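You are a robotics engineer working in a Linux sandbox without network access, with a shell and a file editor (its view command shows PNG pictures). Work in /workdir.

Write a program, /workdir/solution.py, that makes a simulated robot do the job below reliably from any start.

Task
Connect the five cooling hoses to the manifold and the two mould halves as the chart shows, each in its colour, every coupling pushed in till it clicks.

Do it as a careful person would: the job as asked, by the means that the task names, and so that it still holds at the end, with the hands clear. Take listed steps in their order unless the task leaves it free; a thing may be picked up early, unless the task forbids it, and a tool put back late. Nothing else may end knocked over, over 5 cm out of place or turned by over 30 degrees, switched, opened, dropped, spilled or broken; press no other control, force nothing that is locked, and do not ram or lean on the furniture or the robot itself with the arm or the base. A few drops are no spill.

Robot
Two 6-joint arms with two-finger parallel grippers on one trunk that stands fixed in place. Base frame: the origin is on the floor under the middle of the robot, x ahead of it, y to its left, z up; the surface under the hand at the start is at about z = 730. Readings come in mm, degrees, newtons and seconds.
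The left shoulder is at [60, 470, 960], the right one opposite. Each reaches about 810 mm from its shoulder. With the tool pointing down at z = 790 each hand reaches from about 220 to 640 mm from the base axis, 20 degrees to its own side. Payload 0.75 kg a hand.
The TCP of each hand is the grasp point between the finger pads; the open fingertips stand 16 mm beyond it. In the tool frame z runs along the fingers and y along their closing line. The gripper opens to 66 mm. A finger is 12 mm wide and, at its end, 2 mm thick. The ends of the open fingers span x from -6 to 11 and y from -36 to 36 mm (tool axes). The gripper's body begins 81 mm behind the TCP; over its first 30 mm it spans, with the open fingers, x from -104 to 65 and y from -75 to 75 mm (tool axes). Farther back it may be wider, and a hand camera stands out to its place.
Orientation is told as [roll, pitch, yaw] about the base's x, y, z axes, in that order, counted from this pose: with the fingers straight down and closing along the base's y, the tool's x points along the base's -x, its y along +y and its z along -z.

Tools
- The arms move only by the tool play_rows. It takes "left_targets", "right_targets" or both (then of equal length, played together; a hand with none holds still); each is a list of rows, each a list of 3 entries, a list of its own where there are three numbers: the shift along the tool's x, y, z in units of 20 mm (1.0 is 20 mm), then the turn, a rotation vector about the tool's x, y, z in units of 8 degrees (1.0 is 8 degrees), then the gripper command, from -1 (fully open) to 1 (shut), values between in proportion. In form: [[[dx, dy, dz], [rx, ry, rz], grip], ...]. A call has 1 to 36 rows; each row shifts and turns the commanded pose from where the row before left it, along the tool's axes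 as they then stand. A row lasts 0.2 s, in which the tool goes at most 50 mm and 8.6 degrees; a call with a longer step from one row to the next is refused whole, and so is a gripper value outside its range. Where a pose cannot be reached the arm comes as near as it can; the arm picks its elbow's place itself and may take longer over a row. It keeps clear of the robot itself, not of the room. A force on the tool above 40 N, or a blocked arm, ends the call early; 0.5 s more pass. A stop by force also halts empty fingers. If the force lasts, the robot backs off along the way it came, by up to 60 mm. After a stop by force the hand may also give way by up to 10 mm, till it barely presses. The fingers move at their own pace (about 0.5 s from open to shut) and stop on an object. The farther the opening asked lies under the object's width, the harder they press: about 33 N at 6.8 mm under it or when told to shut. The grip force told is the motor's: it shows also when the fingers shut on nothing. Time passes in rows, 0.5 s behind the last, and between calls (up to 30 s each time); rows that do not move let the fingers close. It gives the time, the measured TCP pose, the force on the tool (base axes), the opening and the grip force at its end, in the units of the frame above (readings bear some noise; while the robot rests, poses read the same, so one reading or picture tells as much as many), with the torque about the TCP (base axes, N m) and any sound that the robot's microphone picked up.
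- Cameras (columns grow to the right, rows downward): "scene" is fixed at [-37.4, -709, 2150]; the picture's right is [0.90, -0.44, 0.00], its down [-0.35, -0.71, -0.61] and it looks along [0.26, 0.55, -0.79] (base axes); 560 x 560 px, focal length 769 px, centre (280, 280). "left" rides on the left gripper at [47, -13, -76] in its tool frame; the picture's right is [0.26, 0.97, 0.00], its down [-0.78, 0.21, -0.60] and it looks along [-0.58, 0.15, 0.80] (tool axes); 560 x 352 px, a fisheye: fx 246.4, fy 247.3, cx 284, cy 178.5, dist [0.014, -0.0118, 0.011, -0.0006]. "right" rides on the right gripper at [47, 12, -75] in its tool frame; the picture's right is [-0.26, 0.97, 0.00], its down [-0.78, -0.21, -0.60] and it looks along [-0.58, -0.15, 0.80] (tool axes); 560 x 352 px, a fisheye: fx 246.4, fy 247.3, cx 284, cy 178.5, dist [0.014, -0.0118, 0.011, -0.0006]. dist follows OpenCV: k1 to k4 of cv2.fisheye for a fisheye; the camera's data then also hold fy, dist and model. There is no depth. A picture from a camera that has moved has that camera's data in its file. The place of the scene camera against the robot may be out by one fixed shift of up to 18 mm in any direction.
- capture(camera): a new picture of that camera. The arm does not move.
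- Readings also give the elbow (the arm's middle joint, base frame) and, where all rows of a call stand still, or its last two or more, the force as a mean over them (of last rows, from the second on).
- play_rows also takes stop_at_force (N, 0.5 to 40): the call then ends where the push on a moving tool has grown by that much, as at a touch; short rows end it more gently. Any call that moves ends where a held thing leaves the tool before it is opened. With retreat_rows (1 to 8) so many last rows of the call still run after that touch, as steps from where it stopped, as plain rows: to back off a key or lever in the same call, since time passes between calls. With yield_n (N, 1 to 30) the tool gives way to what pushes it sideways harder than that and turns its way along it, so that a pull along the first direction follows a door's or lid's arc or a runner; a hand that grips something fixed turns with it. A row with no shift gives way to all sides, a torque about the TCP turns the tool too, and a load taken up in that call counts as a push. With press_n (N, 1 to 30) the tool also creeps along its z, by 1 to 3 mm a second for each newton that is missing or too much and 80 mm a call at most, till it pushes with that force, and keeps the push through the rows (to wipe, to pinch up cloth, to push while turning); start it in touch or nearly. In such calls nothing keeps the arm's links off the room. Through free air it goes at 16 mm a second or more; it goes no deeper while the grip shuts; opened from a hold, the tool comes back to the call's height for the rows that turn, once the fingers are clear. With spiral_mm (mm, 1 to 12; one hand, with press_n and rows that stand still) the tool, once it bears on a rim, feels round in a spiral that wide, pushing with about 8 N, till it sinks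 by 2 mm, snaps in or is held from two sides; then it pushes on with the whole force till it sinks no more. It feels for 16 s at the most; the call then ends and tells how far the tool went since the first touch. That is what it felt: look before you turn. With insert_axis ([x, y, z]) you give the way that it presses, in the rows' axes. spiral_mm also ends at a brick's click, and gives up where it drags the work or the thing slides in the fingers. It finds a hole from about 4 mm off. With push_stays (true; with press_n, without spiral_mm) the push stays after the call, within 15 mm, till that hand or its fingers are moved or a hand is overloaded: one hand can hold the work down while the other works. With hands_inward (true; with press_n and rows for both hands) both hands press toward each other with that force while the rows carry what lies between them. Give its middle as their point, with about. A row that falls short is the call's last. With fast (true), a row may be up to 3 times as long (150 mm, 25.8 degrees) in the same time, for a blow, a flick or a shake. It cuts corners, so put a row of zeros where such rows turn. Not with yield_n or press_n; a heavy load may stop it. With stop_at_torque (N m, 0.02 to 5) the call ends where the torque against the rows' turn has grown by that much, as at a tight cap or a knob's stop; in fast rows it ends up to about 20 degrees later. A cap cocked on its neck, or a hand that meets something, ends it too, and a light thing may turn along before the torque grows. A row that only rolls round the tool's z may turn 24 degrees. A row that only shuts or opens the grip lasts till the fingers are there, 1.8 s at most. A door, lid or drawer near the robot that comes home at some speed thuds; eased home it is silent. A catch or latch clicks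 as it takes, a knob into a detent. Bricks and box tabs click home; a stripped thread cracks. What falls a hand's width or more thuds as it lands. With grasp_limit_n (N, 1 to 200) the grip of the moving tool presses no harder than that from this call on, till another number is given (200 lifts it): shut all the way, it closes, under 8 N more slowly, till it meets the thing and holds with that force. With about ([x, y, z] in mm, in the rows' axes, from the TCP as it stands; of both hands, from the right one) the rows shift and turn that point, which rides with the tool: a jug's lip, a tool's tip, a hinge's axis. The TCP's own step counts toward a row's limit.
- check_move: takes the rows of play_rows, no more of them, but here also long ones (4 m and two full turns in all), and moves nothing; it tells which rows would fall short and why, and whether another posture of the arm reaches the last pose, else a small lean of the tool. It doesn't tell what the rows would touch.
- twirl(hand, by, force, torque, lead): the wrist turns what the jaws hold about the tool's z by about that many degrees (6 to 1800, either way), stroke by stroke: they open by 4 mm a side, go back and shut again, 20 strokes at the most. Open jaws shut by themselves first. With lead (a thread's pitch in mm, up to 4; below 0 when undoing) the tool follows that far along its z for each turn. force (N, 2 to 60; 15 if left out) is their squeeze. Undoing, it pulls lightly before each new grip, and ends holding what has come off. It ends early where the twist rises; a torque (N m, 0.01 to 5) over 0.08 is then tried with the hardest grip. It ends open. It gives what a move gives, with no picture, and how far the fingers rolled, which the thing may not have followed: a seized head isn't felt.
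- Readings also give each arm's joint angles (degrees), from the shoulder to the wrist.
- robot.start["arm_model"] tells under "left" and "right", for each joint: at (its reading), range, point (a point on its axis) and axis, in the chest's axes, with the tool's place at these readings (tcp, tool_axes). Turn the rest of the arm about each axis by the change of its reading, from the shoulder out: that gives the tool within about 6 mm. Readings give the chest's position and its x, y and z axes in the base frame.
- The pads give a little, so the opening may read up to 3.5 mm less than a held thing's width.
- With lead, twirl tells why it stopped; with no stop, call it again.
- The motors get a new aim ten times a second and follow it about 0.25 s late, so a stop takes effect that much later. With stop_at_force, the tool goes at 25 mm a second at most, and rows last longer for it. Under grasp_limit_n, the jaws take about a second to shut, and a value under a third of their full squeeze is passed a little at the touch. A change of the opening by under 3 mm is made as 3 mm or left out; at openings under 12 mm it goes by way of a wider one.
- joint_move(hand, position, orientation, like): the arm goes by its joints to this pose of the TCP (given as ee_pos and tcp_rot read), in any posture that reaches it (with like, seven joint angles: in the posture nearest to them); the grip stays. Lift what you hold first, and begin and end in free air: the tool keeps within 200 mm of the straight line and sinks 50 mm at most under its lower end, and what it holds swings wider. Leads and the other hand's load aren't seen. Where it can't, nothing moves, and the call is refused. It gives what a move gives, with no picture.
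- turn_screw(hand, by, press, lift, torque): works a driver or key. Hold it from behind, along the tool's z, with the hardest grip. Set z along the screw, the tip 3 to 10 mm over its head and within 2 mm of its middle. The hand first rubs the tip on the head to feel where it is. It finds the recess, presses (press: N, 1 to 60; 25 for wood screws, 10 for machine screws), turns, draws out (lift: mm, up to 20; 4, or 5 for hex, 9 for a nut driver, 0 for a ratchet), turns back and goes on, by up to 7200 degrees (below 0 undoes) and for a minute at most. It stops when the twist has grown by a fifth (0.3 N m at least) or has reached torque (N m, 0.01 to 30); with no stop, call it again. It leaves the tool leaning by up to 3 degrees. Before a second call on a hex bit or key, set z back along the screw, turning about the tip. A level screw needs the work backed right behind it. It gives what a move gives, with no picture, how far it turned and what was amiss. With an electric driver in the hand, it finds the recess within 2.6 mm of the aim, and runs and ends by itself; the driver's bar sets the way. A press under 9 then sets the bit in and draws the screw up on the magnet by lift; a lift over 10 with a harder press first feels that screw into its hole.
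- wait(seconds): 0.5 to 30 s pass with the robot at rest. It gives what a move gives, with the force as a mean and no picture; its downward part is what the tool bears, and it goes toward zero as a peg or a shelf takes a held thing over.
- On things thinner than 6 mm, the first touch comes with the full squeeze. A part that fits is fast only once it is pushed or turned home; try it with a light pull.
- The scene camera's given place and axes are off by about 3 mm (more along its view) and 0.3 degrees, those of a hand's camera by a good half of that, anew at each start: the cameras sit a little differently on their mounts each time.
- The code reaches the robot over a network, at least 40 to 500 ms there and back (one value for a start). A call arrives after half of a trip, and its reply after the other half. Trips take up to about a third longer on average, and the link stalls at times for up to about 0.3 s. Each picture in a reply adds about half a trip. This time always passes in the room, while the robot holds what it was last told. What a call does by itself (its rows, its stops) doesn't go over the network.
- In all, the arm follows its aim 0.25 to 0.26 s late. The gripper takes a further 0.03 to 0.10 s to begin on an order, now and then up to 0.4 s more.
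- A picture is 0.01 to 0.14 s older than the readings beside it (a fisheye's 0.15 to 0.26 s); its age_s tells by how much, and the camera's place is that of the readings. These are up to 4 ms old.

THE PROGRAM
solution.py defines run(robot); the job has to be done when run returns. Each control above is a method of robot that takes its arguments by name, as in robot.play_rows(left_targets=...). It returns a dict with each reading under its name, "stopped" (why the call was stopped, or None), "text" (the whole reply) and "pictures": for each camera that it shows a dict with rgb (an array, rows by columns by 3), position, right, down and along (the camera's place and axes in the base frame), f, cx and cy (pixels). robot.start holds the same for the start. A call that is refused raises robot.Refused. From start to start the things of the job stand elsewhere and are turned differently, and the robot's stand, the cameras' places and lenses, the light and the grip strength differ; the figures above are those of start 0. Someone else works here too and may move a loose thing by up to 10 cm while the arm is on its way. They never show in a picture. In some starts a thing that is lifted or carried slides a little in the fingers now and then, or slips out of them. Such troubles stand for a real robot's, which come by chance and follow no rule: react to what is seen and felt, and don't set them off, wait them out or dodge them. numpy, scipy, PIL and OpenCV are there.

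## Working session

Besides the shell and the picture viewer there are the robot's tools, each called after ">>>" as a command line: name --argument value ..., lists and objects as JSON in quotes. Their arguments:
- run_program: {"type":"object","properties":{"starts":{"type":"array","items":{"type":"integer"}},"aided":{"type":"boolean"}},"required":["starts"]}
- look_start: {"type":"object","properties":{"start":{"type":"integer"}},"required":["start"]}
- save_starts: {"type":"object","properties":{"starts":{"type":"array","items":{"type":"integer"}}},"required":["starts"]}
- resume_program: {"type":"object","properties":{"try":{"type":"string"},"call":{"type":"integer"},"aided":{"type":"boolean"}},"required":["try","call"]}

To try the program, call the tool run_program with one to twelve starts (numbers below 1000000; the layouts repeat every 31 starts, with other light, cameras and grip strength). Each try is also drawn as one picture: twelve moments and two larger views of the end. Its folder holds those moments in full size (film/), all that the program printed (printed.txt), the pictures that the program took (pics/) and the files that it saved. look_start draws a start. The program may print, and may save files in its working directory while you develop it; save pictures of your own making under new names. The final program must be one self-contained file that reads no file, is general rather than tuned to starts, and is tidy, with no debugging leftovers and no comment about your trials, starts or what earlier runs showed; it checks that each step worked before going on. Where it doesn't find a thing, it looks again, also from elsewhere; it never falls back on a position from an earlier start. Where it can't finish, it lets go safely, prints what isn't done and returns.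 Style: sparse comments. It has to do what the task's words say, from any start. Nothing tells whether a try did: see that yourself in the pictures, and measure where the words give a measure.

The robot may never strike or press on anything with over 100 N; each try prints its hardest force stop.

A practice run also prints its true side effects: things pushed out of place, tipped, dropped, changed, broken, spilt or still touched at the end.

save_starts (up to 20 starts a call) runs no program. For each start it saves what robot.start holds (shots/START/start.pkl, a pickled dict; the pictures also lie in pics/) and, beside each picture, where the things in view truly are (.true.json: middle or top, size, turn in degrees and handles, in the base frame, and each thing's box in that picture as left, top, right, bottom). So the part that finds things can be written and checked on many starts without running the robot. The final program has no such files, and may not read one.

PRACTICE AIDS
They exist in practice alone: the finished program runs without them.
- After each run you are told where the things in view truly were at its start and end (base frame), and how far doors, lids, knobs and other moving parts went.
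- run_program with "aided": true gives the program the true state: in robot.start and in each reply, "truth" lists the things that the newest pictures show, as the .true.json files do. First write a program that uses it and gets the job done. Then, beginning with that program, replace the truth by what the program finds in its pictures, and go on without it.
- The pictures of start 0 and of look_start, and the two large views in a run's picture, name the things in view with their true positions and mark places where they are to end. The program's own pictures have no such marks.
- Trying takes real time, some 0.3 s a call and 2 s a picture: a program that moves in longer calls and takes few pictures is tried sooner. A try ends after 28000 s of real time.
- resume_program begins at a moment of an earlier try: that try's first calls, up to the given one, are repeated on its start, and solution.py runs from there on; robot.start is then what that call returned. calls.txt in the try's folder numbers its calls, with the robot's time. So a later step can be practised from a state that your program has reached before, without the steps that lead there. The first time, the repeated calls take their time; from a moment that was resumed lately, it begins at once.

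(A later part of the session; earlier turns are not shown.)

```bash
cd /workdir && cat src/f_plan.py
```

```text
# ---------------------------------------------------------------- planning grasps

def box_points(low, high, spacing=16):
    return np.array(list(product(*[np.linspace(a, b, int((b - a) / spacing) + 2) for a, b in zip(low, high)])))


FINE_FINGER = np.array([np.interp(np.arange(-FINGER_TIP, 78, 6), -FINGER[:, 0], column) for column in FINGER.T]).T
HAND_BODY = np.vstack([box_points((-24, -75, -79), (24, 75, -78)), box_points((-33, -75, -101), (33, 75, -100)),
                       box_points((42, -30, -95), (66, 30, -65)), box_points((-104, -35, -91), (-60, 35, -90))])


def hand_points(opening):
    return np.vstack([finger_points(opening, FINE_FINGER)[:, :, [0, 1, 4, 5, 8, 9]].reshape(-1, 3), HAND_BODY])


def room_clearance(arm, pose, points):
    """How far the hand's points keep from all that is fixed, less a margin that grows toward the wrist."""
    p, R = tool_frame(pose)
    places = points @ R.T + p
    distances = [block_distance(places), box_distance(arm.calibration.to_base(places, R)[0], *ROBOT_STAND)]
    distances += [box_distance(places, *box) for box in KEEP_OUT]
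    return (np.min(distances, 0) - .05 * norm(points - HELD_POINT)).min()


def feasible(arm, poses, opening):
    """Whether the hand can follow the poses without a limit, a wrist flip or a knock."""
    if min(map(arm.spare_reach, poses)) < 10:
        return False
    q = arm.joints(poses[0])
    path = np.array([q] + arm.path(poses[1:], poses[0], q))
    if not all(map(arm.chain.within_limits, path)) or np.abs(np.diff(path, axis=0)).max() > np.radians(30):
        return False
    points = hand_points(opening)
    return all(arm.spare_reach(pose) > 10 and room_clearance(arm, pose, points) > 1
               for a, b in zip(poses, poses[1:]) for pose in np.linspace(a, b, 4))


def backed_off(pose, distance):
    return moved(pose, -distance * tool_frame(pose)[1][:, 2])


def at_height(pose, height):
    return np.r_[pose[:2], height, pose[3:]]


def hose_balls(hoses, held=None, around=None):
    """Middles and radii of balls that fill the hoses, but for the stretch of one that is to be grasped."""
    balls = [np.zeros((0, 4))]
    for hose in hoses:
        line = ndi.zoom(hose.line, (3, 1), order=1)
        own = [np.c_[line, np.full(len(line), HOSE_RADIUS)]]
        own += [np.c_[end.at(np.arange(-20, 21, 5)), [5, 5, 7, 8, 8, 8, 7, 4, 4]] for end in hose.ends]
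        own = np.vstack(own)
        balls.append(own[norm(own[:, :3] - around) > 40] if hose is held else own)
    return np.vstack(balls)


def ball_clearance(pose, opening, balls):
    """How far the balls keep from the space that the finger ends sweep."""
    p, R = tool_frame(pose)
    x, y, z = ((balls[:, :3] - p) @ R).T
    outside = np.c_[np.abs(x) - 6 - .3 * np.clip(FINGER_TIP - z, 0, 40), np.abs(y) - opening / 2 - 2, z - FINGER_TIP]
    return np.min(norm(np.maximum(outside, 0)) + np.minimum(outside.max(1), 0) - balls[:, 3], initial=30)


def headroom(pose, coupling, balls):
    """How far the balls over a coupling keep from the space that it sweeps when the hand backs off."""
    p, R = tool_frame(pose)
    balls = balls[balls[:, 2] > coupling.centre[2] + 6]
    ends = np.sort((coupling.at([-HALF_COUPLING, HALF_COUPLING]) - p) @ R[:, 0])
    return np.min(box_distance((balls[:, :3] - p) @ R[:, :2], (ends[0], -7), (ends[1], 7)) - balls[:, 3], initial=30)


@dataclass(eq=False)
class Grasp:
    """A way to take a coupling or, with no coupling given, a stretch of hose."""
    arm: Arm
    colour: str
    middle: np.ndarray
    axis: np.ndarray
    pitch: float
    roll: float
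    opening: float
    coupling: Coupling = None
    cost: float = 0.
    turns: int = 0
    draw: np.ndarray = None

    @property
    def radius(self):
        return SLEEVE_RADIUS if self.coupling else HOSE_RADIUS

    @property
    def grounded(self):
        return self.middle[2] < SLEEVE_RADIUS + 5 and self.middle[0] > TABLE_EDGE

    def pose(self):
        """The pose in which the shut fingers just reach what the thing lies on."""
        pose = np.r_[self.middle, yaw_of(self.axis) + 360 * self.turns, self.pitch + rise_of(self.axis), self.roll]
        p, R = tool_frame(pose)
        lowest = (finger_points(2 * self.radius, FINGER[:1]) @ R[2] + p[2]).min()
        floor = 0 if self.grounded and not self.coupling else self.middle[2] - SLEEVE_RADIUS
        return backed_off(pose, (floor - lowest) / -R[2, 2])

    def way_in(self):
        pose = self.pose()
        return [at_height(backed_off(pose, 55), TRAVEL_HEIGHT), backed_off(pose, 55), pose]

    def way_out(self):
        pose = self.pose()
        lifted = backed_off(pose, 55)
        return [lifted, np.r_[min(lifted[0], -85), lifted[1], max(CARRY_HEIGHT, lifted[2]), pose[3], self.pitch, 0]]

    def moved_to(self, coupling):
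        way = np.sign(self.axis @ self.coupling.axis)
        grasp = replace(self, middle=coupling.at((self.middle - self.coupling.centre) @ self.coupling.axis),
                        axis=way * coupling.axis, coupling=coupling)
        return grasp.turned_near(self.pose()[3])

    def turned_near(self, yaw):
        return replace(self, turns=round((yaw - yaw_of(self.axis)) / 360))


def rated_grasps(arms, colour, middle, axis, coupling, balls, pitches, rolls, failures):
    """Grasps at one place that keep clear of the room and the other hoses, each with a cost."""
    balls = balls[norm(balls[:, :3] - middle) < 90]
    for pitch, roll in product(pitches, rolls) if arms else ():
        grasp = Grasp(arms[0], colour, middle, axis, pitch, roll, 0, coupling)
        pose, rated = grasp.pose(), []
        above = headroom(pose, coupling, balls) if coupling else np.inf
        for play in (7, 4.5, 2.5) if above > 1 else ():
            opening = 2 * (grasp.radius + play)
            hoses = ball_clearance(pose, opening, balls)
            room = room_clearance(arms[0], pose, hand_points(opening)) if hoses > -2 else 0
            if room > 1:
                rated.append((8 / play + 6 * ramp(hoses, 5, -2) ** 2 + 4 * ramp(room, 7, 1) ** 2, opening))
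        for arm in arms if rated else ():
            cost, opening = min(rated)
            cost += (roll / 11) ** 2 + 4 * ramp(above, 9, 1) + 3 * ramp(arm.spare_reach(pose), 70, 10)
            cost += sum(2 + 2 * (old.arm is arm) + (old.roll == roll) for old in failures if norm(old.middle - middle) < 20)
            if arm.spare_reach(pose) > 10:
                yield replace(grasp, arm=arm, opening=opening, cost=cost)


def plugging_pose(arm, socket, pitch):
    """The pose at a socket, rolled about its axis to spare the arm's reach and keep the wrist bent, and its cost."""
    def strain(pose):
        q = arm.joints(moved(pose, -30 * AHEAD))
        return (8 * ramp(arm.spare_reach(pose), 120, 10) ** 2 + 3 * ramp(np.degrees(abs(q[4])), 20, 0)
                + 3 * ramp(arm.hardest_push(q), 27, 20) + (pose[5] / 25) ** 2)
    pose = min((np.r_[SOCKETS[socket] - 17 * AHEAD, 0, pitch, roll] for roll in range(-32, 33, 8)), key=strain)
    return pose, strain(pose)


def way_to_socket(grasp, socket):
    """Poses from the grasp to the socket. The hand turns early, so that the hose bows away from the mould."""
    way = grasp.way_out()
    seated = plugging_pose(grasp.arm, socket, grasp.pitch)[0]
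    front = at_height(moved(seated, -55 * AHEAD), CARRY_HEIGHT)
    if grasp.draw is not None:
        way.append(np.r_[grasp.draw, way[-1][2:]])
    return way + [way[-1] + (front - way[-1]) * [.4, .4, .4, .65, .4, .4], front, seated]


def draw_from_edge(hose, end, socket):
    """Where to draw an end first, if the other one would else be swept over the table's edge."""
    far = hose.line[-1 if end is hose.ends[0] else 0]
    if hose.sockets() or far[0] > TABLE_EDGE + 45:
        return None
    taut = max(norm(far - SOCKETS[socket]) + 20, HOSE_LENGTH[hose.colour] + 30) + 30
    aside = np.sign(end.centre[1] - far[1]) * np.sqrt(taut ** 2 - (far[0] + 100) ** 2)
    return np.array([-100, np.clip(far[1] + aside, TABLE_TOP[0][1], TABLE_TOP[1][1])])


def plan_plugging(arms, hoses, hose, end, socket, failures):
    """The best grasp with which a coupling can be carried into a socket, or None."""
    balls = hose_balls(hoses, hose, end.centre)
    first = hose.ends[0].socket
    usual_yaw = 70 * np.sign(SOCKETS[socket][1] - SOCKETS[first][1]) if first else 0
    pitches, rolls, grasps = (20, 26, 33), (0, 7, -7, 14, -14, 20, -20), []
    strains = {(arm, pitch): plugging_pose(arm, socket, pitch) for arm in arms for pitch in pitches}
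    able = [arm for arm in arms if arm.spare_reach(strains[arm, pitches[-1]][0]) > 15]
    for along in (-4, -8, 0):
        for grasp in rated_grasps(able, end.colour, end.at(along), end.axis, end, balls, pitches, rolls, failures):
            grasp.cost += abs(along + 4) / 3 + (grasp.pitch - 20) / 5 + strains[grasp.arm, grasp.pitch][1]
            if grasp.cost < 18:
                grasps.append(grasp.turned_near(usual_yaw))
    for grasp in sorted(grasps, key=lambda grasp: grasp.cost)[:40]:
        if feasible(grasp.arm, grasp.way_in() + way_to_socket(grasp, socket), 16):
            drawing = replace(grasp, draw=draw_from_edge(hose, end, socket))
            return drawing if feasible(grasp.arm, way_to_socket(drawing, socket), 16) else grasp
    return None


def finished_loop(colour, sockets):
    """Roughly where a hose runs once both its ends are plugged, seen from above."""
    a, b = (SOCKETS[socket][:2] - [SEATED + HALF_COUPLING, 0] for socket in sockets)
    depth, bulge = .52 * HOSE_LENGTH[colour], unit(a - b) * (230 - norm(a - b)) / 3
    t = np.linspace(0, 1, 50)[:, None]
    return a * (1 - t) ** 2 * (1 + 2 * t) + b * t ** 2 * (3 - 2 * t) + 3 * t * (1 - t) * ((1 - 2 * t) * bulge - [depth, 0])


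class Shift:
    """Plans how to lay an end of a hose where it lies clear and can be plugged from."""

    def __init__(self, arms, hoses, hose, which, socket, failures):
        self.arms, self.hoses, self.hose, self.socket, self.failures = arms, hoses, hose, socket, failures
        self.line = hose.line[::-1] if which else hose.line
        self.end = hose.ends[which] if which < len(hose.ends) else None
        self.tethered = bool(hose.sockets())

    def grasps(self, survey):
        """Grasps on the coupling or on the hose behind it, each with the way and the distance to the coupling."""
        line, colour = self.line, self.hose.colour
        seen = survey.at(COLOURS.index(colour), line.copy()) > .6
        places = [(self.end.at(-4), self.end.axis, 4, self.end)] if self.end else []
        places += [(line[n], unit(line[n - 2] - line[n + 2]), HALF_COUPLING + n * Survey.STRIDE, None)
                   for n in range(2, len(line) - 8, 2) if seen[n - 1:n + 2].all()][:9]
        options = []
        for (middle, toward, ahead, coupling), way in product(places, (1, -1)):
            balls = hose_balls(self.hoses, self.hose, middle)
            grasps = list(rated_grasps(self.arms, colour, middle, way * toward, coupling, balls, (0, 20), (0, 13, -13, 26, -26), self.failures))
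            for grasp in sorted(grasps, key=lambda grasp: grasp.cost)[:4]:
                options.append((grasp.cost + ahead / 25, grasp.turned_near(0), toward, ahead))
        return [option[1:] for option in sorted(options, key=lambda option: option[0])]

    def places(self, grasp, toward, ahead, drawn):
        """Where the grasped point may go and by how much it turns, the best first."""
        options = np.mgrid[-240:-50:15, -640:140:15, -120:121:15].reshape(3, -1).T.astype(float)
        points, turns = options[:, :2], options[:, 2]
        axes = heading(yaw_of(toward) + turns)[:, :2]
        centres = points + ahead * axes
        now, far = grasp.middle[:2], self.line[-1, :2]
        chords, length = norm(far - points), HOSE_LENGTH[self.hose.colour] + HALF_COUPLING - ahead
        pushed = np.maximum(norm(far - now) - chords, 0)
        bend_now, bends = wrap(yaw_of(toward) - yaw_of(now - far)), wrap(yaw_of(axes) - yaw_of(points - far))
        others = cKDTree(hose_balls([hose for hose in self.hoses if hose is not self.hose])[:, :2])
        room = np.min([others.query(centres + along * axes)[0] for along in (-20, 0, 20)], 0)
        forward = np.maximum(((points - drawn[:2]) * axes).sum(1), 0)
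        costs = (norm(points - drawn[:2]) / 50 + np.abs(turns) / 40 + (pushed / 60) ** 2 + forward * ahead / 3000
                 + np.abs(centres[:, 1] - SOCKETS[self.socket][1]) / 300
                 + ((bends - bends.clip(*sorted((0, bend_now)))) / 25) ** 2
                 + 9 * ramp(room, 30 + ahead / 8, 6) ** 2 + 2 * ramp(others.query(points)[0], 22, 6))
        for place in [now + ahead * toward[:2]] + [old.middle[:2] for old in self.failures]:
            costs += 5 * ramp(norm(centres - place), 45, 20)
        if self.tethered:
            costs += 10 * np.maximum(chords - max(length - 25, norm(far - now)), 0)
        else:
            slid = far + pushed[:, None] * unit(far - self.line[-4, :2])
            costs += np.maximum(box_distance(slid, *TABLE_TOP) - max(box_distance(far, *TABLE_TOP), 0), 0) / 4
        costs += np.maximum(box_distance(centres, *LAY_DOWN), 0)
        return options[np.argsort(costs)[:min(250, np.sum(costs < 25))]]

    def can_plug(self, end):
        def can(arm, turn):
            grasp = Grasp(arm, end.colour, end.centre, heading(yaw_of(end.axis) + turn), 26, 0, 16, end).turned_near(0)
            return arm.spare_reach(grasp.pose()) > 30 and feasible(arm, grasp.way_in() + way_to_socket(grasp, self.socket), 16)
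        return any(can(arm, -15) and can(arm, 15) for arm in self.arms)

    def way_back(self, grasp, toward, ahead):
        """Poses that lift the end and draw it back along its hose, or straight out from behind the sockets' face."""
        lifted, high = grasp.way_out()
        drawn = moved(high, -heading(yaw_of(toward)) * np.clip(ahead - 30, 0, 40))
        behind = self.line[self.line[:, 0] > 0]
        if self.line[0, 0] > 0:
            drawn[:2] = min(-ahead - 35, drawn[0]), behind[-1, 1]
        drawn[:2] = drawn[:2].clip(np.add(TABLE_TOP[0], 15), np.subtract(TABLE_TOP[1], (70, 15)))
        return [lifted, drawn]

    def plan(self, survey):
        """A grasp and the poses to follow with it, or None."""
        grasps = (option for option in self.grasps(survey) if feasible(option[0].arm, option[0].way_in(), option[0].opening))
        second_best = None
        for grasp, toward, ahead in islice(grasps, 6):
            lifted, drawn = self.way_back(grasp, toward, ahead)
            for place in self.places(grasp, toward, ahead, drawn):
                axis = heading(yaw_of(toward) + place[2])
                useful = self.can_plug(Coupling(grasp.colour, np.r_[place[:2], SLEEVE_RADIUS] + ahead * axis, axis))
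                over = np.r_[place[:2], drawn[2], drawn[3] + place[2], drawn[4:]]
                way = [lifted, drawn, over, at_height(over, 30)]
                if (useful or not second_best) and feasible(grasp.arm, grasp.way_in() + way, 16):
                    second_best = grasp, way
                    if useful:
                        return grasp, way
        return second_best
```

```bash
cd /workdir && cat src/g_act.py
```

```text
# ---------------------------------------------------------------- handling the hoses

def sighted(views, grasp):
    """The grasp, moved to where close pictures show the thing."""
    if grasp.coupling:
        guess = grasp.coupling
        if grasp.grounded and abs(rise_of(guess.axis)) < 8:
            guess = replace(guess, centre=np.r_[guess.centre[:2], SLEEVE_RADIUS], axis=heading(yaw_of(guess.axis)))
        seen = CouplingFit(views, guess).solve([5, 5, 2 * len(views)], [8, 3 * len(views)])
        pr('hover', seen.centre, seen.centre - grasp.coupling.centre, '%.0f %.0f m %.2f' % (yaw_of(seen.axis), rise_of(seen.axis), seen.match), truth_near(seen.centre))
        if seen.match > .25 and seen.is_near(grasp.coupling, 14, 20):
            return grasp.moved_to(seen)
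    else:
        offsets = np.outer(np.arange(-14, 14.1, .5), unit(cross(UP, grasp.axis)))
        strips = grasp.middle + offsets[:, None] + np.outer(np.arange(-12, 13, 3), grasp.axis)
        shown = sample(views[-1].maps, views[-1].project(strips))[..., COLOURS.index(grasp.colour)].mean(1)
        shown = ndi.gaussian_filter1d(shown, 5, mode='constant')
        best = np.argmax(shown - norm(offsets) / 60)
        pr('hover hose', offsets[best], '%.2f' % shown[best])
        if shown[best] > .45:
            return replace(grasp, middle=grasp.middle + offsets[best])
    raise Setback('it is not where it was')


def touch_down(rig, arm, pose, start, beyond):
    """Lowers the fingers by steps till they bear on something or are so far beyond the pose. Gives their height over it."""
    height = np.inf
    for distance in np.arange(start, -beyond - 10, -3.):
        rig.move(arm, backed_off(pose, distance), free=False, pace=5)
        last, height = height, arm.pose()[2] - pose[2]
        pr('down', distance, arm.pose() - pose, arm.force)
        if height < -beyond:
            break
        if last - height < 1.2:
            rig.move(arm, arm.pose(), free=False)
            break
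    return height


def pick(rig, grasp):
    """Looks at the thing from close by, lowers the fingers round it and shuts them. Gives the grasp as made."""
    arm, other = grasp.arm, rig.other(grasp.arm)
    above, hover, _ = grasp.way_in()
    arm.grip = 1 - grasp.opening / 33
    rig.swing({arm: above, other: PARKED[other.side]})
    side_views = []
    if grasp.coupling and not (grasp.grounded and abs(rise_of(grasp.axis)) < 8):
        across = unit(cross(UP, grasp.axis))
        rig.move(arm, moved(hover, 20 * UP - 40 * np.copysign(1, across[0]) * across), rest=2)
        side_views.append(rig.look(arm))
    rig.move(arm, hover, rest=2)
    for _ in range(2):
        grasp = sighted([*side_views, rig.look(arm)], grasp)
        rig.move(arm, backed_off(grasp.pose(), 24), rest=2)
    pose = grasp.pose()
    rig.settle(arm, backed_off(pose, 22))
    if touch_down(rig, arm, pose, 5, 5 if grasp.grounded else -1) > 4.5 + abs(grasp.roll) / 8:
        raise Setback('the fingers came down on something')
    rig.jaws(arm, 0 if grasp.coupling else 3)
    pr('shut', arm.opening, arm.pose() - pose, arm.force)
    if not -3.6 < arm.opening - 2 * grasp.radius < 1:
        raise Setback('the fingers did not shut on it')
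    arm.laden = True
    return grasp


def carry(rig, arm, way):
    """Follows the poses with a hose in the hand. Goes back along them if it is caught."""
    for n, pose in enumerate(way):
        with suppress(Setback):
            rig.move(arm, pose, pace=12, free=False)
        pr('carry', n, arm.pose()[:3] - pose[:3], arm.force, arm.opening)
        if norm(arm.pose()[:3] - pose[:3]) > 17:
            rig.move(arm, *way[max(n - 1, 0)::-1], pace=12, free=False)
            lower(rig, arm)
            rig.jaws(arm, 25)
            arm.laden = False
            raise Setback('the hose is caught')
        arm.learn_sag()


def lower(rig, arm):
    """Lowers a hand by steps, till the fingers are on the table or on what lies there."""
    pose = arm.pose()
    for height in (30, 22, 15, 9):
        rig.move(arm, at_height(pose, height), free=False, pace=8)
        if arm.pose()[2] > height + 4:
            return


def let_go(rig, arm):
    """Opens the fingers and draws the hand up out of the hoses."""
    rig.jaws(arm, max(25, arm.opening))
    arm.laden = False
    clear = backed_off(arm.pose(), 45)
    rig.move(arm, clear, at_height(clear, max(clear[2], TRAVEL_HEIGHT)), pace=14)


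def push(rig, arm, aim, force):
    """Pushes toward the socket while the hand circles about a pose, a little under it, so that the coupling does not jam."""
    aim = np.r_[arm.pose()[0] + 1, aim[1], aim[2] - .08 * force, aim[3:]]
    circle = [moved(aim, (turn / 4, .1 * force * np.sin(turn), .2 * force * np.cos(turn))) for turn in np.arange(1, 7) * np.pi / 3]
    with suppress(Setback):
        rig.move(arm, *circle, moved(aim, 2 * AHEAD), free=False, force=min(force, arm.hardest_push(arm.q)) * AHEAD)


def push_home(rig, arm, goal, forces):
    """Pushes ever harder till a click is heard or the fingers have slid to the goal, and steers them to stay in line with it."""
    aim = goal.copy()
    for force in forces:
        if rig.clicked or arm.pose()[0] > goal[0]:
            break
        aim[1:3] += .8 * (goal - arm.pose())[1:3]
        push(rig, arm, aim, force)
        pr('push', force, (arm.pose() - goal)[:3] + 15 * AHEAD, arm.force)
    relax(rig, arm)


def relax(rig, arm):
    for _ in range(3):
        with suppress(Setback):
            return rig.move(arm, arm.pose(), free=False)


def push_from_behind(rig, arm, pose):
    """Takes a coupling behind its sleeve, where it cannot slide, and pushes till it clicks. Tells whether it was there."""
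    pose = backed_off(pose, -3)
    rig.move(arm, pose, pace=6)
    rig.settle(arm, pose)
    rig.jaws(arm, 0)
    pr('ferrule', arm.opening, arm.pose() - pose)
    for higher in (.5, -2, 3):
        if arm.opening > 4 and not rig.clicked:
            push_home(rig, arm, moved(pose, (15, 0, higher)), (12, 17, 21, 25, 28))
    return arm.opening > 4


def reseat(rig, coupling):
    """Pushes a coupling home that stands out of its socket. Tells whether it was there."""
    options = [(*plugging_pose(arm, coupling.socket, 20), arm) for arm in rig.arms]
    pose, _, arm = min(options, key=lambda option: option[1] + 100 * (option[2].spare_reach(option[0]) < 10))
    pose[0], pose[2] = coupling.centre[0] - HALF_COUPLING - 1, pose[2] + MOUTH[2]
    arm.grip, rig.clicked = 1 - 23 / 33, False
    rig.swing({arm: at_height(backed_off(pose, 55), TRAVEL_HEIGHT), rig.other(arm): PARKED[rig.other(arm).side]})
    rig.move(arm, backed_off(pose, 55), rest=2)
    seen = SeatedFit([rig.look(arm)], coupling).solve([4, 4, .5], [5, 1])
    pr('reseat', coupling.socket, seen.centre - SOCKETS[coupling.socket], seen.match, truth_near(seen.centre))
    if seen.match > .3:
        pose[:2] = seen.at(-HALF_COUPLING - 1)[:2]
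    rig.move(arm, backed_off(pose, 20))
    return push_from_behind(rig, arm, pose)


class Plugging:
    """Brings the coupling in a hand into a socket by sight and pushes it home."""
    NUDGES = ((0, 0), (0, 0), (0, -2.6), (0, 2.6), (2.6, 0), (-2.6, 0), (0, 0))
    LOOKOUTS = ((-24, 0, 0), (-28, 0, -5), (-20, 2, 3), (-32, -3, 2), (-18, 0, -6))

    def __init__(self, rig, grasp, socket):
        self.rig, self.arm, self.socket = rig, grasp.arm, socket
        self.mouth = SOCKETS[socket] + MOUTH
        self.way = way_to_socket(grasp, socket)
        p, R = tool_frame(grasp.pose() if grasp.grounded else np.r_[self.arm.pose()[:3], grasp.pose()[3:]])
        centre = (grasp.coupling.centre - p) @ R * [1, 0, 1]
        self.held = self.taken = replace(grasp.coupling, centre=centre, axis=grasp.coupling.axis @ R)
        self.farther = self.arm.farther

    def held_tip(self):
        """The tip in the tool frame. One finger hides part of the coupling, which so seems to lie toward the other."""
        tip = self.held.at(HALF_COUPLING)
        return tip + self.farther * unit(tip - self.arm.camera) + .06 * self.arm.camera * LEFT

    def tip(self):
        p, R = tool_frame(self.arm.pose())
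        return p + R @ self.held_tip() - self.mouth

    def pose_for(self, *tip):
        """The hand's pose with the coupling along the socket's axis and its tip so far from the mouth."""
        R = tool_frame(self.way[-1])[1]
        R = rot(cross(R @ self.held.axis, AHEAD)) @ R
        return pose_of(self.mouth + tip - R @ self.held_tip(), R)

    def look_from(self, tip):
        """A picture with the tip at about this place, where the near finger leaves the socket in sight."""
        tip = rot(AHEAD * np.radians(self.way[-1][5])) @ (tip + .3 * self.arm.camera * LEFT)
        self.rig.move(self.arm, self.pose_for(*tip), rest=2)
        if self.arm.opening < 11:
            raise Setback('the coupling slipped out')
        return self.rig.look(self.arm)

    def see_coupling(self):
        """Sees against the table how the coupling sits in the fingers."""
        view = self.look_from((-46, 0, -10))
        p, R = view.tool
        seen = replace(self.taken, centre=p + R @ self.taken.centre, axis=R @ self.taken.axis)
        axes = np.c_[seen.axis, R[:, 1], cross(seen.axis, R[:, 1])]
        seen = CouplingFit([view], seen, blur=.6, between_fingers=True).solve([4, 1.5, .3], [1, 6], axes)
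        self.held = replace(seen, centre=(seen.centre - p) @ R, axis=seen.axis @ R)
        pr('held', self.held.centre, 'from', self.taken.centre, 'ang', np.degrees(np.arcsin(self.held.axis[1:])), '%.0f' % np.degrees(np.arcsin(self.taken.axis[2])), 'm %.2f' % seen.match, view.sockets, 'now', self.tip(), truth_near(seen.centre))
        if seen.match < .3:
            raise Setback('the coupling is not seen in the fingers')
        if room_clearance(self.arm, self.pose_for(8, 0, 0), hand_points(15)) < 0 or self.arm.spare_reach(self.pose_for(8, 0, 0)) < 5:
            raise Setback('the coupling sits badly in the fingers')

    def see_socket(self):
        for n, tip in enumerate(self.LOOKOUTS):
            sockets = self.look_from(tip).sockets
            pr('rings', sockets, self.tip())
            if self.socket in sockets or sockets and n >= 2:
                return
        raise Setback('the socket is not seen')

    def enter(self, across):
        """Tells whether the tip found the socket's mouth, and then pushes on till it clicks or the fingers slide."""
        rig, arm = self.rig, self.arm
        for depth in (-14, -8, -3.5):
            rig.move(arm, self.pose_for(depth, *across))
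        pr('near', self.tip())
        rig.move(arm, self.pose_for(2, *across), free=False, pace=2)
        pr('touch', self.tip(), arm.force)
        aim, depths = self.pose_for(LATCH_DEPTH + 1, *across), []
        for force in (6, 10, 13):
            push(rig, arm, aim, force)
            pr('push', force, self.tip(), arm.force)
            aim[1:3] = arm.pose()[1:3]
            depths.append(self.tip()[0])
            gain = depths[-1] - depths[0]
            if rig.clicked or force > 6 and (depths[-1] > 6.5 or gain > 2):
                push_home(rig, arm, aim, (14, 17, 20, 23))
                return True
            if force > 6 and depths[-1] < 2.5 and gain < 1:
                break
        relax(rig, arm)
        return False

    def find_mouth(self):
        for across in self.NUDGES:
            self.see_coupling()
            self.see_socket()
            if self.enter(np.array(across)):
                self.arm.farther += .5 * np.clip(self.farther - self.arm.farther, -3, 3)
                return
            # The tip met the face, which tells how far from the camera it truly is.
            self.farther -= 1.15 * np.clip(self.tip()[0] - .5, -4, 4)
            pr('missed', self.farther)
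            self.rig.move(self.arm, self.pose_for(-12, 0, 0), pace=4)
        raise Setback('the coupling does not go in')

    def put_back(self):
        """Lays the coupling down as it lay, but beyond its socket, so that the hose is not pushed toward the table's edge."""
        pose, place = self.arm.pose(), self.way[1].copy()
        side = np.sign(place[3])
        place[1] = side * max(side * place[1], side * pose[1] + 70)
        self.rig.move(self.arm, moved(pose, -20 * AHEAD), self.way[-2], place, pace=10, free=False)

    def run(self):
        rig, arm = self.rig, self.arm
        carry(rig, arm, self.way[:-1])
        rig.clicked = False
        try:
            self.find_mouth()
        except Setback:
            if not rig.clicked:
                self.put_back()
                raise
        rig.plugged.add(self.socket)
        arm.laden = False
        if not rig.clicked:
            behind = min(self.tip()[0], 8.5) - 2 * HALF_COUPLING
            rig.jaws(arm, 23)
            push_from_behind(rig, arm, np.r_[self.mouth + behind * AHEAD, self.pose_for(0, 0, 0)[3:]])
        if not rig.clicked:
            raise Setback('the coupling did not click')
```

>>> run_program --starts '[62,46,45,53]' --aided true

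```text
start 62: the program ran to its end; ended at 1396 s after 770 calls; force stops 0; side effects: none; picture: runs/027_start62/film.png
truly, at the start (base frame, mm): blue hose middle [287.0, 231.0, 734.0]; blue hose coupling middle [290.0, 465.0, 738.0], turned 179.0 degrees; blue hose coupling middle [286.0, -3.0, 738.0], turned 0.0 degrees; blue hose middle [312.0, 121.0, 734.0]; blue hose coupling middle [315.0, 355.0, 738.0], turned 180.0 degrees; blue hose coupling middle [311.0, -113.0, 738.0], turned 0.0 degrees; red hose middle [404.0, 266.0, 735.0]; red hose coupling middle [475.0, 488.0, 738.0], turned 157.0 degrees; red hose coupling middle [364.0, 36.0, 738.0], turned -8.0 degrees; red hose middle [489.0, 192.0, 741.0]; red hose coupling middle [662.0, 285.0, 795.0], turned 94.0 degrees; red hose coupling middle [429.0, -7.0, 738.0], turned 4.0 degrees; yellow hose middle [411.0, 173.0, 741.0]; yellow hose coupling middle [351.0, 310.0, 738.0], turned -155.0 degrees; yellow hose coupling middle [472.0, 37.0, 738.0], turned 23.0 degrees; green riser block middle [320.0, -345.0, 755.0], turned -90.0 degrees
truly, at the end (base frame, mm): blue hose middle [377.0, 293.0, 757.0]; blue hose coupling middle [497.0, 372.0, 775.0], turned 73.0 degrees; blue hose coupling middle [497.0, 225.0, 775.0], turned -92.0 degrees; blue hose middle [379.0, 90.0, 756.0]; blue hose coupling middle [497.0, 182.0, 775.0], turned -92.0 degrees; blue hose coupling middle [497.0, 5.0, 774.0], turned -101.0 degrees; red hose middle [381.0, 228.0, 754.0]; red hose coupling middle [497.0, 328.0, 775.0], turned -88.0 degrees; red hose coupling middle [497.0, 138.0, 774.0], turned 99.0 degrees; red hose middle [396.0, -4.0, 783.0]; red hose coupling middle [497.0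, 94.0, 774.0], turned 78.0 degrees; red hose coupling middle [497.0, -127.0, 775.0], turned 90.0 degrees; yellow hose middle [414.0, -56.0, 775.0]; yellow hose coupling middle [497.0, -38.0, 775.0], turned -92.0 degrees; yellow hose coupling middle [497.0, -84.0, 775.0], turned -86.0 degrees; green riser block middle [320.0, -345.0, 755.0], turned -90.0 degrees
Setback: the fingers came down on something
Setback: it is not where it was

start 46: the program ran to its end; ended at 1361 s after 883 calls; force stops 0; side effects: none; picture: runs/027_start46/film.png
truly, at the start (base frame, mm): blue hose middle [301.0, 210.0, 734.0]; blue hose coupling middle [314.0, 444.0, 738.0], turned 177.0 degrees; blue hose coupling middle [291.0, -24.0, 738.0], turned -3.0 degrees; blue hose middle [367.0, 5.0, 734.0]; blue hose coupling middle [340.0, 237.0, 738.0], turned -175.0 degrees; blue hose coupling middle [398.0, -227.0, 738.0], turned 7.0 degrees; red hose middle [450.0, 269.0, 782.0]; red hose coupling middle [342.0, 467.0, 738.0], turned -153.0 degrees; red hose coupling middle [587.0, 91.0, 820.0], turned 40.0 degrees; red hose middle [446.0, 147.0, 735.0]; red hose coupling middle [446.0, 381.0, 738.0], turned -180.0 degrees; red hose coupling middle [449.0, -87.0, 738.0], turned 1.0 degrees; yellow hose middle [425.0, 154.0, 735.0]; yellow hose coupling middle [427.0, 303.0, 738.0], turned 179.0 degrees; yellow hose coupling middle [422.0, 5.0, 738.0], turned -1.0 degrees; green riser block middle [320.0, -345.0, 755.0], turned -90.0 degrees
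truly, at the end (base frame, mm): blue hose middle [377.0, 296.0, 759.0]; blue hose coupling middle [497.0, 372.0, 775.0], turned 88.0 degrees; blue hose coupling middle [497.0, 226.0, 775.0], turned 115.0 degrees; blue hose middle [380.0, 91.0, 753.0]; blue hose coupling middle [497.0, 182.0, 775.0], turned 69.0 degrees; blue hose coupling middle [497.0, 5.0, 774.0], turned -91.0 degrees; red hose middle [380.0, 230.0, 757.0]; red hose coupling middle [497.0, 328.0, 775.0], turned 82.0 degrees; red hose coupling middle [497.0, 138.0, 775.0], turned 89.0 degrees; red hose middle [305.0, -47.0, 736.0]; red hose coupling middle [180.0, 37.0, 592.0], turned -68.0 degrees; red hose coupling middle [496.0, -127.0, 775.0], turned 91.0 degrees; yellow hose middle [414.0, -61.0, 769.0]; yellow hose coupling middle [497.0, -38.0, 775.0], turned -87.0 degrees; yellow hose coupling middle [497.0, -84.0, 775.0], turned 92.0 degrees; green riser block middle [320.0, -345.0, 755.0], turned -90.0 degrees
Setback: it is not where it was
Setback: it is not where it was
Setback: it is not where it was
Setback: it is not where it was

start 45: the program ran to its end; ended at 1203 s after 727 calls; force stops 0; side effects: none; picture: runs/027_start45/film.png
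truly, at the start (base frame, mm): blue hose middle [329.0, 235.0, 734.0]; blue hose coupling middle [372.0, 465.0, 738.0], turned 172.0 degrees; blue hose coupling middle [293.0, 5.0, 738.0], turned -1.0 degrees; blue hose middle [318.0, 57.0, 736.0]; blue hose coupling middle [324.0, 291.0, 738.0], turned -162.0 degrees; blue hose coupling middle [302.0, -176.0, 738.0], turned -4.0 degrees; red hose middle [374.0, 171.0, 735.0]; red hose coupling middle [405.0, 403.0, 738.0], turned -11.0 degrees; red hose coupling middle [353.0, -62.0, 738.0], turned 176.0 degrees; red hose middle [445.0, -2.0, 735.0]; red hose coupling middle [439.0, 230.0, 738.0], turned -7.0 degrees; red hose coupling middle [498.0, -228.0, 738.0], turned -160.0 degrees; yellow hose middle [368.0, 100.0, 742.0]; yellow hose coupling middle [487.0, 189.0, 738.0], turned -50.0 degrees; yellow hose coupling middle [236.0, 33.0, 736.0], turned 116.0 degrees; green riser block middle [320.0, -345.0, 755.0], turned -90.0 degrees
truly, at the end (base frame, mm): blue hose middle [377.0, 295.0, 760.0]; blue hose coupling middle [497.0, 372.0, 775.0], turned 86.0 degrees; blue hose coupling middle [497.0, 226.0, 775.0], turned -77.0 degrees; blue hose middle [379.0, 93.0, 763.0]; blue hose coupling middle [497.0, 182.0, 775.0], turned 89.0 degrees; blue hose coupling middle [497.0, 5.0, 775.0], turned 92.0 degrees; red hose middle [395.0, 195.0, 761.0]; red hose coupling middle [497.0, 327.0, 775.0], turned -85.0 degrees; red hose coupling middle [497.0, 137.0, 774.0], turned -95.0 degrees; red hose middle [388.0, -6.0, 753.0]; red hose coupling middle [497.0, 94.0, 775.0], turned 88.0 degrees; red hose coupling middle [497.0, -127.0, 775.0], turned 92.0 degrees; yellow hose middle [416.0, -68.0, 772.0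]; yellow hose coupling middle [497.0, -38.0, 775.0], turned 124.0 degrees; yellow hose coupling middle [497.0, -84.0, 775.0], turned -87.0 degrees; green riser block middle [320.0, -345.0, 755.0], turned -90.0 degrees
Setback: the fingers came down on something
Setback: the hose is caught
Setback: the fingers came down on something

start 53: the program ran to its end; ended at 1181 s after 657 calls; force stops 0; side effects: none; picture: runs/027_start53/film.png
truly, at the start (base frame, mm): blue hose middle [321.0, 246.0, 734.0]; blue hose coupling middle [362.0, 476.0, 738.0], turned 170.0 degrees; blue hose coupling middle [283.0, 15.0, 738.0], turned -10.0 degrees; blue hose middle [342.0, 33.0, 734.0]; blue hose coupling middle [342.0, 267.0, 738.0], turned -180.0 degrees; blue hose coupling middle [345.0, -201.0, 738.0], turned 0.0 degrees; red hose middle [404.0, 164.0, 735.0]; red hose coupling middle [439.0, 396.0, 738.0], turned 171.0 degrees; red hose coupling middle [373.0, -68.0, 738.0], turned -8.0 degrees; red hose middle [436.0, 49.0, 735.0]; red hose coupling middle [475.0, 279.0, 738.0], turned 172.0 degrees; red hose coupling middle [409.0, -183.0, 738.0], turned -2.0 degrees; yellow hose middle [472.0, 118.0, 739.0]; yellow hose coupling middle [430.0, 252.0, 738.0], turned -176.0 degrees; yellow hose coupling middle [585.0, 45.0, 738.0], turned 78.0 degrees; green riser block middle [320.0, -345.0, 755.0], turned -90.0 degrees
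truly, at the end (base frame, mm): blue hose middle [376.0, 296.0, 763.0]; blue hose coupling middle [497.0, 372.0, 775.0], turned 90.0 degrees; blue hose coupling middle [497.0, 226.0, 775.0], turned -88.0 degrees; blue hose middle [379.0, 94.0, 758.0]; blue hose coupling middle [497.0, 182.0, 775.0], turned -92.0 degrees; blue hose coupling middle [497.0, 5.0, 775.0], turned -91.0 degrees; red hose middle [380.0, 229.0, 761.0]; red hose coupling middle [497.0, 328.0, 775.0], turned -80.0 degrees; red hose coupling middle [497.0, 138.0, 775.0], turned -88.0 degrees; red hose middle [384.0, -21.0, 755.0]; red hose coupling middle [497.0, 94.0, 775.0], turned -88.0 degrees; yellow hose middle [414.0, -53.0, 776.0]; yellow hose coupling middle [497.0, -39.0, 775.0], turned -95.0 degrees; yellow hose coupling middle [497.0, -83.0, 776.0], turned -89.0 degrees; green riser block middle [320.0, -345.0, 755.0], turned -90.0 degrees; black ejector plate middle [320.0, -468.0, 737.0], turned -90.0 degrees
Setback: the coupling did not click
```

```bash
cd /workdir && for r in 027_start62 027_start46 027_start45 027_start53; do echo == $r; grep -E "PLUG|SHIFT|SETBACK|RESEAT|END|Traceback|seats|missed" runs/$r/out.txt | cut -c1-220; done
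```

```text
== 027_start62
26 SHIFT red 1 left False [ -28.2 -130.     8.8   43.4   20.   -13. ] 22.0 by [-239.  -106.3   85.    43.4   20.     0. ] to [-165.  -130.    30.    73.4   20.     0. ] cpu 17
61 SHIFT yellow 0 left False [-181.4 -274.    16.8  -84.1    5.5   13. ] 22.0 by [-198.3 -230.2   85.   -84.1    0.     0. ] to [-135.  -235.    30.   -84.1    0.     0. ] cpu 34
93 PLUG yellow E left [-120.7 -333.6    8.9  -82.7   26.4    0. ] 30.0 cpu 48
138 PLUG yellow D right [-195.5 -269.    13.3  102.4   18.1  -14. ] 21.0 cpu 64
166 missed 0.14043597674952224
178 missed -0.051099314104375154
190 missed 1.2316044902359513
219 PLUG red 3 left [-194.6 -314.2   10.1 -107.3   22.8    0. ] 21.0 cpu 77
229 SETBACK the fingers came down on something
234 seats D [-13.3   0.3   0.1] 1.05 E [-13.6  -1.7   0.2] 1.06
246 PLUG red 3 left [-195.1 -318.2   11.1 -106.3   20.5   -7. ] 21.0 cpu 89
304 PLUG red B left [-112.9  109.2    9.7   64.4   20.     0. ] 30.0 cpu 97
348 PLUG blue C right [-199.5 -479.2   10.3  -88.4   20.6    0. ] 30.0 cpu 105
377 missed -3.394801395255738
389 missed -1.5373452426655423
401 missed -1.7886368480576427
430 SHIFT blue 1 left False [-206.3 -102.6    7.7  -84.    20.     0. ] 22.0 by [-204.1 -123.7   85.   -84.    20.     0. ] to [-150. -100.   30.  -84.   20.    0.] cpu 114
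466 PLUG blue 2 left [-147.6  -17.1   10.8   72.9   13.4    0. ] 30.0 cpu 120
511 PLUG blue A left [-219.    89.7    9.1   87.3   19.9    0. ] 30.0 cpu 126
568 PLUG blue 1 left [-229.5 -331.4    9.2  -87.6   20.     0. ] 30.0 cpu 134
612 PLUG red 4 left [-87.8  56.9   9.2  78.   19.6   0. ] 30.0 cpu 141
658 SHIFT red 1 left False [-269.2 -275.5    3.   156.8   11.1    0. ] 22.0 by [-222.6 -295.5   85.   156.8   20.     0. ] to [-195.  -355.    30.   261.8   20.     0. ] cpu 147
663 SETBACK it is not where it was
668 seats 1 [-12.9   0.2  -0. ] 1.05 A [-12.7   1.7  -0. ] 1.05 B [-12.7   0.6  -0. ] 1.06
671 seats 1 [-12.6   0.7  -0.1] 1.05 2 [-12.6   0.6  -0. ] 1.05 3 [-13.    0.8   0. ] 1.06 4 [-12.7   0.6   0. ] 1.06
674 seats C [-13.4   1.2  -0.1] 1.05 D [-13.3   1.5   0.1] 1.05 E [-13.7  -0.7   0.2] 1.05
686 SHIFT red 1 left False [-233.5 -278.    17.8  180.     2.     0. ] 22.0 by [-191.6 -278.    85.   180.    20.     0. ] to [ -60. -325.   30.  255.   20.    0.] cpu 152
715 PLUG red F right [-104.3 -605.3   10.9  -86.5   13.4    0. ] 30.0 cpu 158
763 seats 1 [-13.    0.4  -0. ] 1.05 A [-12.8   1.8  -0. ] 1.05 B [-12.7   0.6  -0. ] 1.06
766 seats 1 [-12.6   0.8  -0.1] 1.05 2 [-12.4   0.9  -0.1] 1.05 3 [-12.9   0.8   0. ] 1.06 4 [-13.1   0.6   0. ] 1.06
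769 seats C [-13.4   0.3  -0.1] 1.05 D [-13.1   1.    0.1] 1.05 E [-13.6  -1.2   0.2] 1.06 F [-13.2  -0.9   0. ] 1.05
770 END True ['1', '2', '3', '4', 'A', 'B', 'C', 'D', 'E', 'F']
== 027_start46
28 PLUG yellow E left [ -84.4 -360.9    8.2  -88.5   19.2    0. ] 25.0 cpu 16
72 PLUG yellow D left [-143.9 -252.2   12.    86.7   13.8   14. ] 30.0 cpu 27
100 missed 3.14794229946656
112 missed 3.664263283292411
124 missed 2.7363155929986878
161 SHIFT red 1 left False [ -29.9 -161.1   80.7  -51.7   18.3    0. ] 22.0 by [-199.  -198.7  132.9  -51.7    0.     0. ] to [-120.  -190.    30.   -81.7    0.     0. ] cpu 36
193 PLUG red 3 left [-101.2 -350.2    7.1  -83.4   20.7    0. ] 30.0 cpu 46
241 PLUG red B left [-179.8  112.9    8.    82.2   19.4    0. ] 30.0 cpu 55
285 PLUG blue 2 left [-168.5 -140.2    7.4   94.5   20.7    0. ] 25.0 cpu 63
330 PLUG blue C right [-155.6 -543.6    6.7  -75.5   21.     0. ] 30.0 cpu 71
387 PLUG blue A left [-197.2   66.5    8.3   85.5   20.4    0. ] 30.0 cpu 78
438 PLUG blue 1 left [-225.7 -339.9    6.4  -92.3   20.5    0. ] 30.0 cpu 85
496 SHIFT red 1 left False [ -64.1 -352.5    8.8  -87.    20.    13. ] 22.0 by [ -87.1 -294.4   85.   -87.    20.     0. ] to [-195. -355.   30.  -87.   20.    0.] cpu 91
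528 SHIFT red 1 left False [-154.6 -317.3    6.   -74.3    0.     0. ] 22.0 by [-165.4 -278.8   85.   -74.3    0.     0. ] to [-180.  -385.    30.   -74.3    0.     0. ] cpu 97
564 SHIFT red 0 left False [-164.2 -368.8   20.2  -17.3   17.8    0. ] 22.0 by [-218.5 -351.9   85.   -17.3   20.     0. ] to [-225.  -355.    30.   -77.3   20.     0. ] cpu 103
589 seats 1 [-12.5   0.6   0. ] 1.05 A [-12.4   0.9  -0.1] 1.05 B [-12.8   0.4  -0. ] 1.05
592 seats 1 [-12.6   0.   -0.1] 1.05 2 [-12.8  -0.4  -0.1] 1.05 3 [-12.5  -0.1  -0. ] 1.06
595 seats C [-11.5  -0.1  -0.2] 1.05 D [-11.    1.2  -0. ] 0.96 E [-11.2  -1.1   0.1] 1.05
607 PLUG red F right [-199.9 -424.7    6.5  -70.5   21.2    0. ] 30.0 cpu 110
665 SHIFT red 1 left False [-134.8 -245.2    7.8   78.7   21.1    0. ] 22.0 by [-146.4 -303.9   85.    78.7   20.     0. ] to [-210.  -310.    30.    93.7   20.     0. ] cpu 120
697 SHIFT red 1 left False [-212.4 -291.6    7.9   63.3   24.     0. ] 22.0 by [-240.  -347.3   85.    63.3   20.     0. ] to [-210.  -355.    30.    93.3   20.     0. ] cpu 126
735 SHIFT red 1 left False [-307.4 -306.2   46.7  -86.   -24.   -13. ] 17.0 by [-240.  -341.7   95.7  -86.    20.     0. ] to [-225. -265.   30. -101.   20.    0.] cpu 131
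738 SETBACK it is not where it was
743 seats 1 [-12.7   0.5   0. ] 1.05 A [-12.8   1.1  -0.1] 1.05 B [-13.2   0.3  -0. ] 1.05
746 seats 1 [-12.6   0.   -0.1] 1.05 2 [-12.6  -0.3  -0.1] 1.05 3 [-12.6  -0.3  -0. ] 1.06
749 seats C [-11.7   0.8  -0.1] 1.05 D [-11.3   2.3  -0. ] 0.93 E [-11.6  -0.2   0.2] 1.06 F [-11.7   0.7   0. ] 1.06
761 SHIFT red 1 right False [-219.7 -445.1   23.7  158.     6.     0. ] 22.0 by [-177.3 -462.2   85.   158.    20.     0. ] to [-180. -445.   30.   98.   20.    0.] cpu 136
792 SHIFT red 1 right False [-263.9 -409.1    3.2  142.2   12.7    0. ] 22.0 by [-222.7 -441.    85.   142.2   20.     0. ] to [-195.  -400.    30.    97.2   20.     0. ] cpu 141
826 SHIFT red 1 right False [-270.2 -363.3    3.7  129.5   20.     0. ] 22.0 by [-232.8 -408.7   85.   129.5   20.     0. ] to [-225.  -370.    30.    84.5   20.     0. ] cpu 148
829 SETBACK it is not where it was
834 seats 1 [-12.7   0.5   0. ] 1.05 A [-12.8   1.   -0.1] 1.05 B [-13.3   0.2  -0.1] 1.05
837 seats 1 [-12.8  -0.1  -0.1] 1.02 2 [-12.9  -0.4  -0.1] 1.05 3 [-12.8  -0.2   0. ] 1.06
840 seats C [-11.4   1.1  -0.1] 1.05 D [-10.9   2.6   0. ] 0.89 E [-11.5   0.5   0.2] 1.06 F [-11.8   1.4   0. ] 1.06
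852 SHIFT red 1 left False [-306.9 -268.5   22.5  103.5   16.    13. ] 22.0 by [-240.  -294.1   85.   103.5    0.     0. ] to [-225.  -265.    30.    88.5    0.     0. ] cpu 153
855 SETBACK it is not where it was
860 seats 1 [-12.9   0.3   0. ] 1.05 A [-12.9   0.9  -0.1] 1.05 B [-13.4   0.2  -0.1] 1.05
863 seats 1 [-12.9   0.   -0.1] 1.05 2 [-12.8  -0.3  -0.1] 1.05 3 [-12.8  -0.1   0. ] 1.06
866 seats C [-11.5   1.5  -0.1] 1.05 D [-11.    2.7   0. ] 0.91 E [-11.4   0.4   0.2] 1.06 F [-11.9   1.2   0. ] 1.06
878 SHIFT red 1 left False [-296.6 -393.6   11.3 -133.    42.2    0. ] 22.0 by [-240.  -337.3   85.  -133.    20.     0. ] to [-120. -295.   30. -148.   20.    0.] cpu 158
881 SETBACK it is not where it was
883 END False ['1', '2', '3', 'A', 'B', 'C', 'D', 'E', 'F']
== 027_start45
26 PLUG yellow E left [-268.7 -335.8   10.3 -156.5   20.7    0. ] 30.0 cpu 18
56 missed 4.6
96 PLUG yellow D right [-138.9 -248.3   12.8   79.3   34.2   14. ] 30.0 cpu 32
108 SETBACK the fingers came down on something
113 seats E [-12.6  -3.7   0.2] 1.05
125 SHIFT yellow 1 left False [-132.6 -383.8   21.5  -69.9   32.9    0. ] 22.0 by [-129.1 -393.3   85.   -69.9   20.     0. ] to [-120.  -445.    30.   -84.9   20.     0. ] cpu 46
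143 SETBACK the hose is caught
148 seats E [-14.9  -3.4   0.2] 1.05
160 PLUG yellow D right [-143.5 -254.9   13.4   80.6   34.2   20. ] 30.0 cpu 61
172 SETBACK the fingers came down on something
177 seats E [-14.7  -0.8   0.2] 1.05
189 SHIFT yellow 1 right False [-130.7 -406.8   25.5  122.1   11.3    0. ] 22.0 by [-103.7 -449.7   85.   122.1   20.     0. ] to [-120.  -460.    30.    92.1   20.     0. ] cpu 74
224 PLUG yellow D right [-135.9 -274.5   12.3   91.2   19.7   -7. ] 25.0 cpu 88
252 missed 0.6507124805347995
264 missed 0.005405033934193004
276 missed -0.257782108152599
307 PLUG red B left [-100.6   24.8    8.7   76.8   19.8    0. ] 30.0 cpu 100
351 PLUG red 3 left [-166.9 -408.9   10.2  -82.2   20.     0. ] 30.0 cpu 110
395 PLUG red F right [ -14.5 -595.1   12.7  -72.2   20.8   14. ] 30.0 cpu 118
441 PLUG red 4 left [-129.2 -156.7    9.5   69.8   20.8    0. ] 30.0 cpu 126
469 missed -0.2726319778686497
509 PLUG blue 2 left [-179.2  -82.1   11.6   91.6   20.6   -7. ] 21.0 cpu 133
554 PLUG blue C right [-224.5 -518.8   10.1  -86.8   20.9    0. ] 30.0 cpu 139
599 PLUG blue A left [-136.9   89.3    8.9   80.8   20.     0. ] 30.0 cpu 146
645 PLUG blue 1 left [-229.9 -342.1    9.3  -95.7   20.     0. ] 30.0 cpu 152
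682 seats 1 [-12.2  -0.2  -0. ] 1.06 A [-11.6   0.9  -0.1] 1.05 B [-12.2  -0.5  -0. ] 1.05
685 seats 1 [-12.4   0.5  -0.1] 1.05 2 [-12.6  -0.1  -0.1] 1.05 3 [-13.3  -0.3   0. ] 1.06 4 [-12.8  -0.2   0. ] 1.06
688 seats C [-12.4   0.4  -0.1] 1.05 D [-12.1   0.7   0.1] 1.05 E [-14.   -1.4   0.1] 1.05 F [-12.3  -0.1   0. ] 1.05
688 RESEAT E [ -14.  -457.4   46.1] cpu 153
720 seats 1 [-12.2  -0.6  -0. ] 1.05 A [-11.6   0.6  -0.1] 1.05 B [-12.1  -0.8  -0. ] 1.05
723 seats 1 [-12.4  -0.1  -0.1] 1.05 2 [-12.7  -0.7  -0. ] 1.05 3 [-13.4  -0.7   0. ] 1.06 4 [-12.9  -0.4   0. ] 1.06
726 seats C [-12.4  -0.4  -0.1] 1.05 D [-12.1  -0.1   0.1] 1.05 E [-12.9  -1.9   0.2] 1.05 F [-12.1  -0.8   0. ] 1.05
727 END True ['1', '2', '3', '4', 'A', 'B', 'C', 'D', 'E', 'F']
== 027_start53
28 SHIFT yellow 1 left False [ -33.2 -285.5    9.3  -53.4   28.1   13. ] 22.0 by [-159.  -315.3   85.   -53.4   20.     0. ] to [-195.  -310.    30.   -98.4   20.     0. ] cpu 16
60 PLUG yellow E right [-214.4 -425.5    1.4 -105.4   22.2    0. ] 30.0 cpu 31
118 SETBACK the coupling did not click
123 seats E [-17.2   0.3   0.1] 1.05
123 RESEAT E [ -17.2 -455.7   46.1] cpu 32
149 PLUG yellow D left [-155.1 -251.5   10.1   87.2   19.4   20. ] 30.0 cpu 44
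176 missed 1.5985581493938923
206 PLUG red F right [ -96.4 -552.3    4.5  -92.3   21.2    0. ] 30.0 cpu 56
238 missed -3.0174833066701168
266 PLUG red 4 left [ -82.1 -153.9    9.    56.1   21.5    0. ] 30.0 cpu 66
312 PLUG blue 2 left [-168.7 -111.2   13.6   88.7   20.4   20. ] 30.0 cpu 74
342 missed -0.9556349005482799
371 PLUG blue C right [-188.1 -544.8    5.   -85.    19.3    0. ] 30.0 cpu 82
417 PLUG red B left [-80.7   4.8   9.9  73.5  19.5   0. ] 30.0 cpu 91
461 SHIFT red 1 left False [-179.5 -287.4    7.7  -88.    20.     0. ] 17.0 by [-181.6 -228.6   85.   -88.    20.     0. ] to [-150. -265.   30. -118.   20.    0.] cpu 99
494 SHIFT red 1 left False [-197.6 -350.6    6.   -86.8    0.     0. ] 22.0 by [-198.4 -336.6   85.   -86.8    0.     0. ] to [-195.  -310.    30.  -101.8    0.     0. ] cpu 104
525 PLUG red 3 left [-196.  -354.9    8.4  -76.3   17.2    7. ] 30.0 cpu 109
571 PLUG blue A left [-147.9   98.2    9.5   79.3   18.9    0. ] 30.0 cpu 117
616 PLUG blue 1 left [-245.6 -320.8    6.9  -89.1   20.3   -7. ] 30.0 cpu 123
650 seats 1 [-12.8  -0.5   0. ] 1.05 A [-12.4  -0.1  -0.1] 1.05 B [-12.6  -0.4  -0. ] 1.05
653 seats 1 [-12.5   0.2  -0.1] 1.05 2 [-13.    0.3  -0.1] 1.05 3 [-13.   -0.3   0. ] 1.06 4 [-13.6  -0.2   0. ] 1.06
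656 seats C [-10.6  -0.8  -0.1] 1.05 D [-10.2  -0.5   0.1] 1.06 E [-11.   -1.2   0.1] 1.06 F [-11.5  -0.1   0. ] 1.05
657 END True ['1', '2', '3', '4', 'A', 'B', 'C', 'D', 'E', 'F']
```

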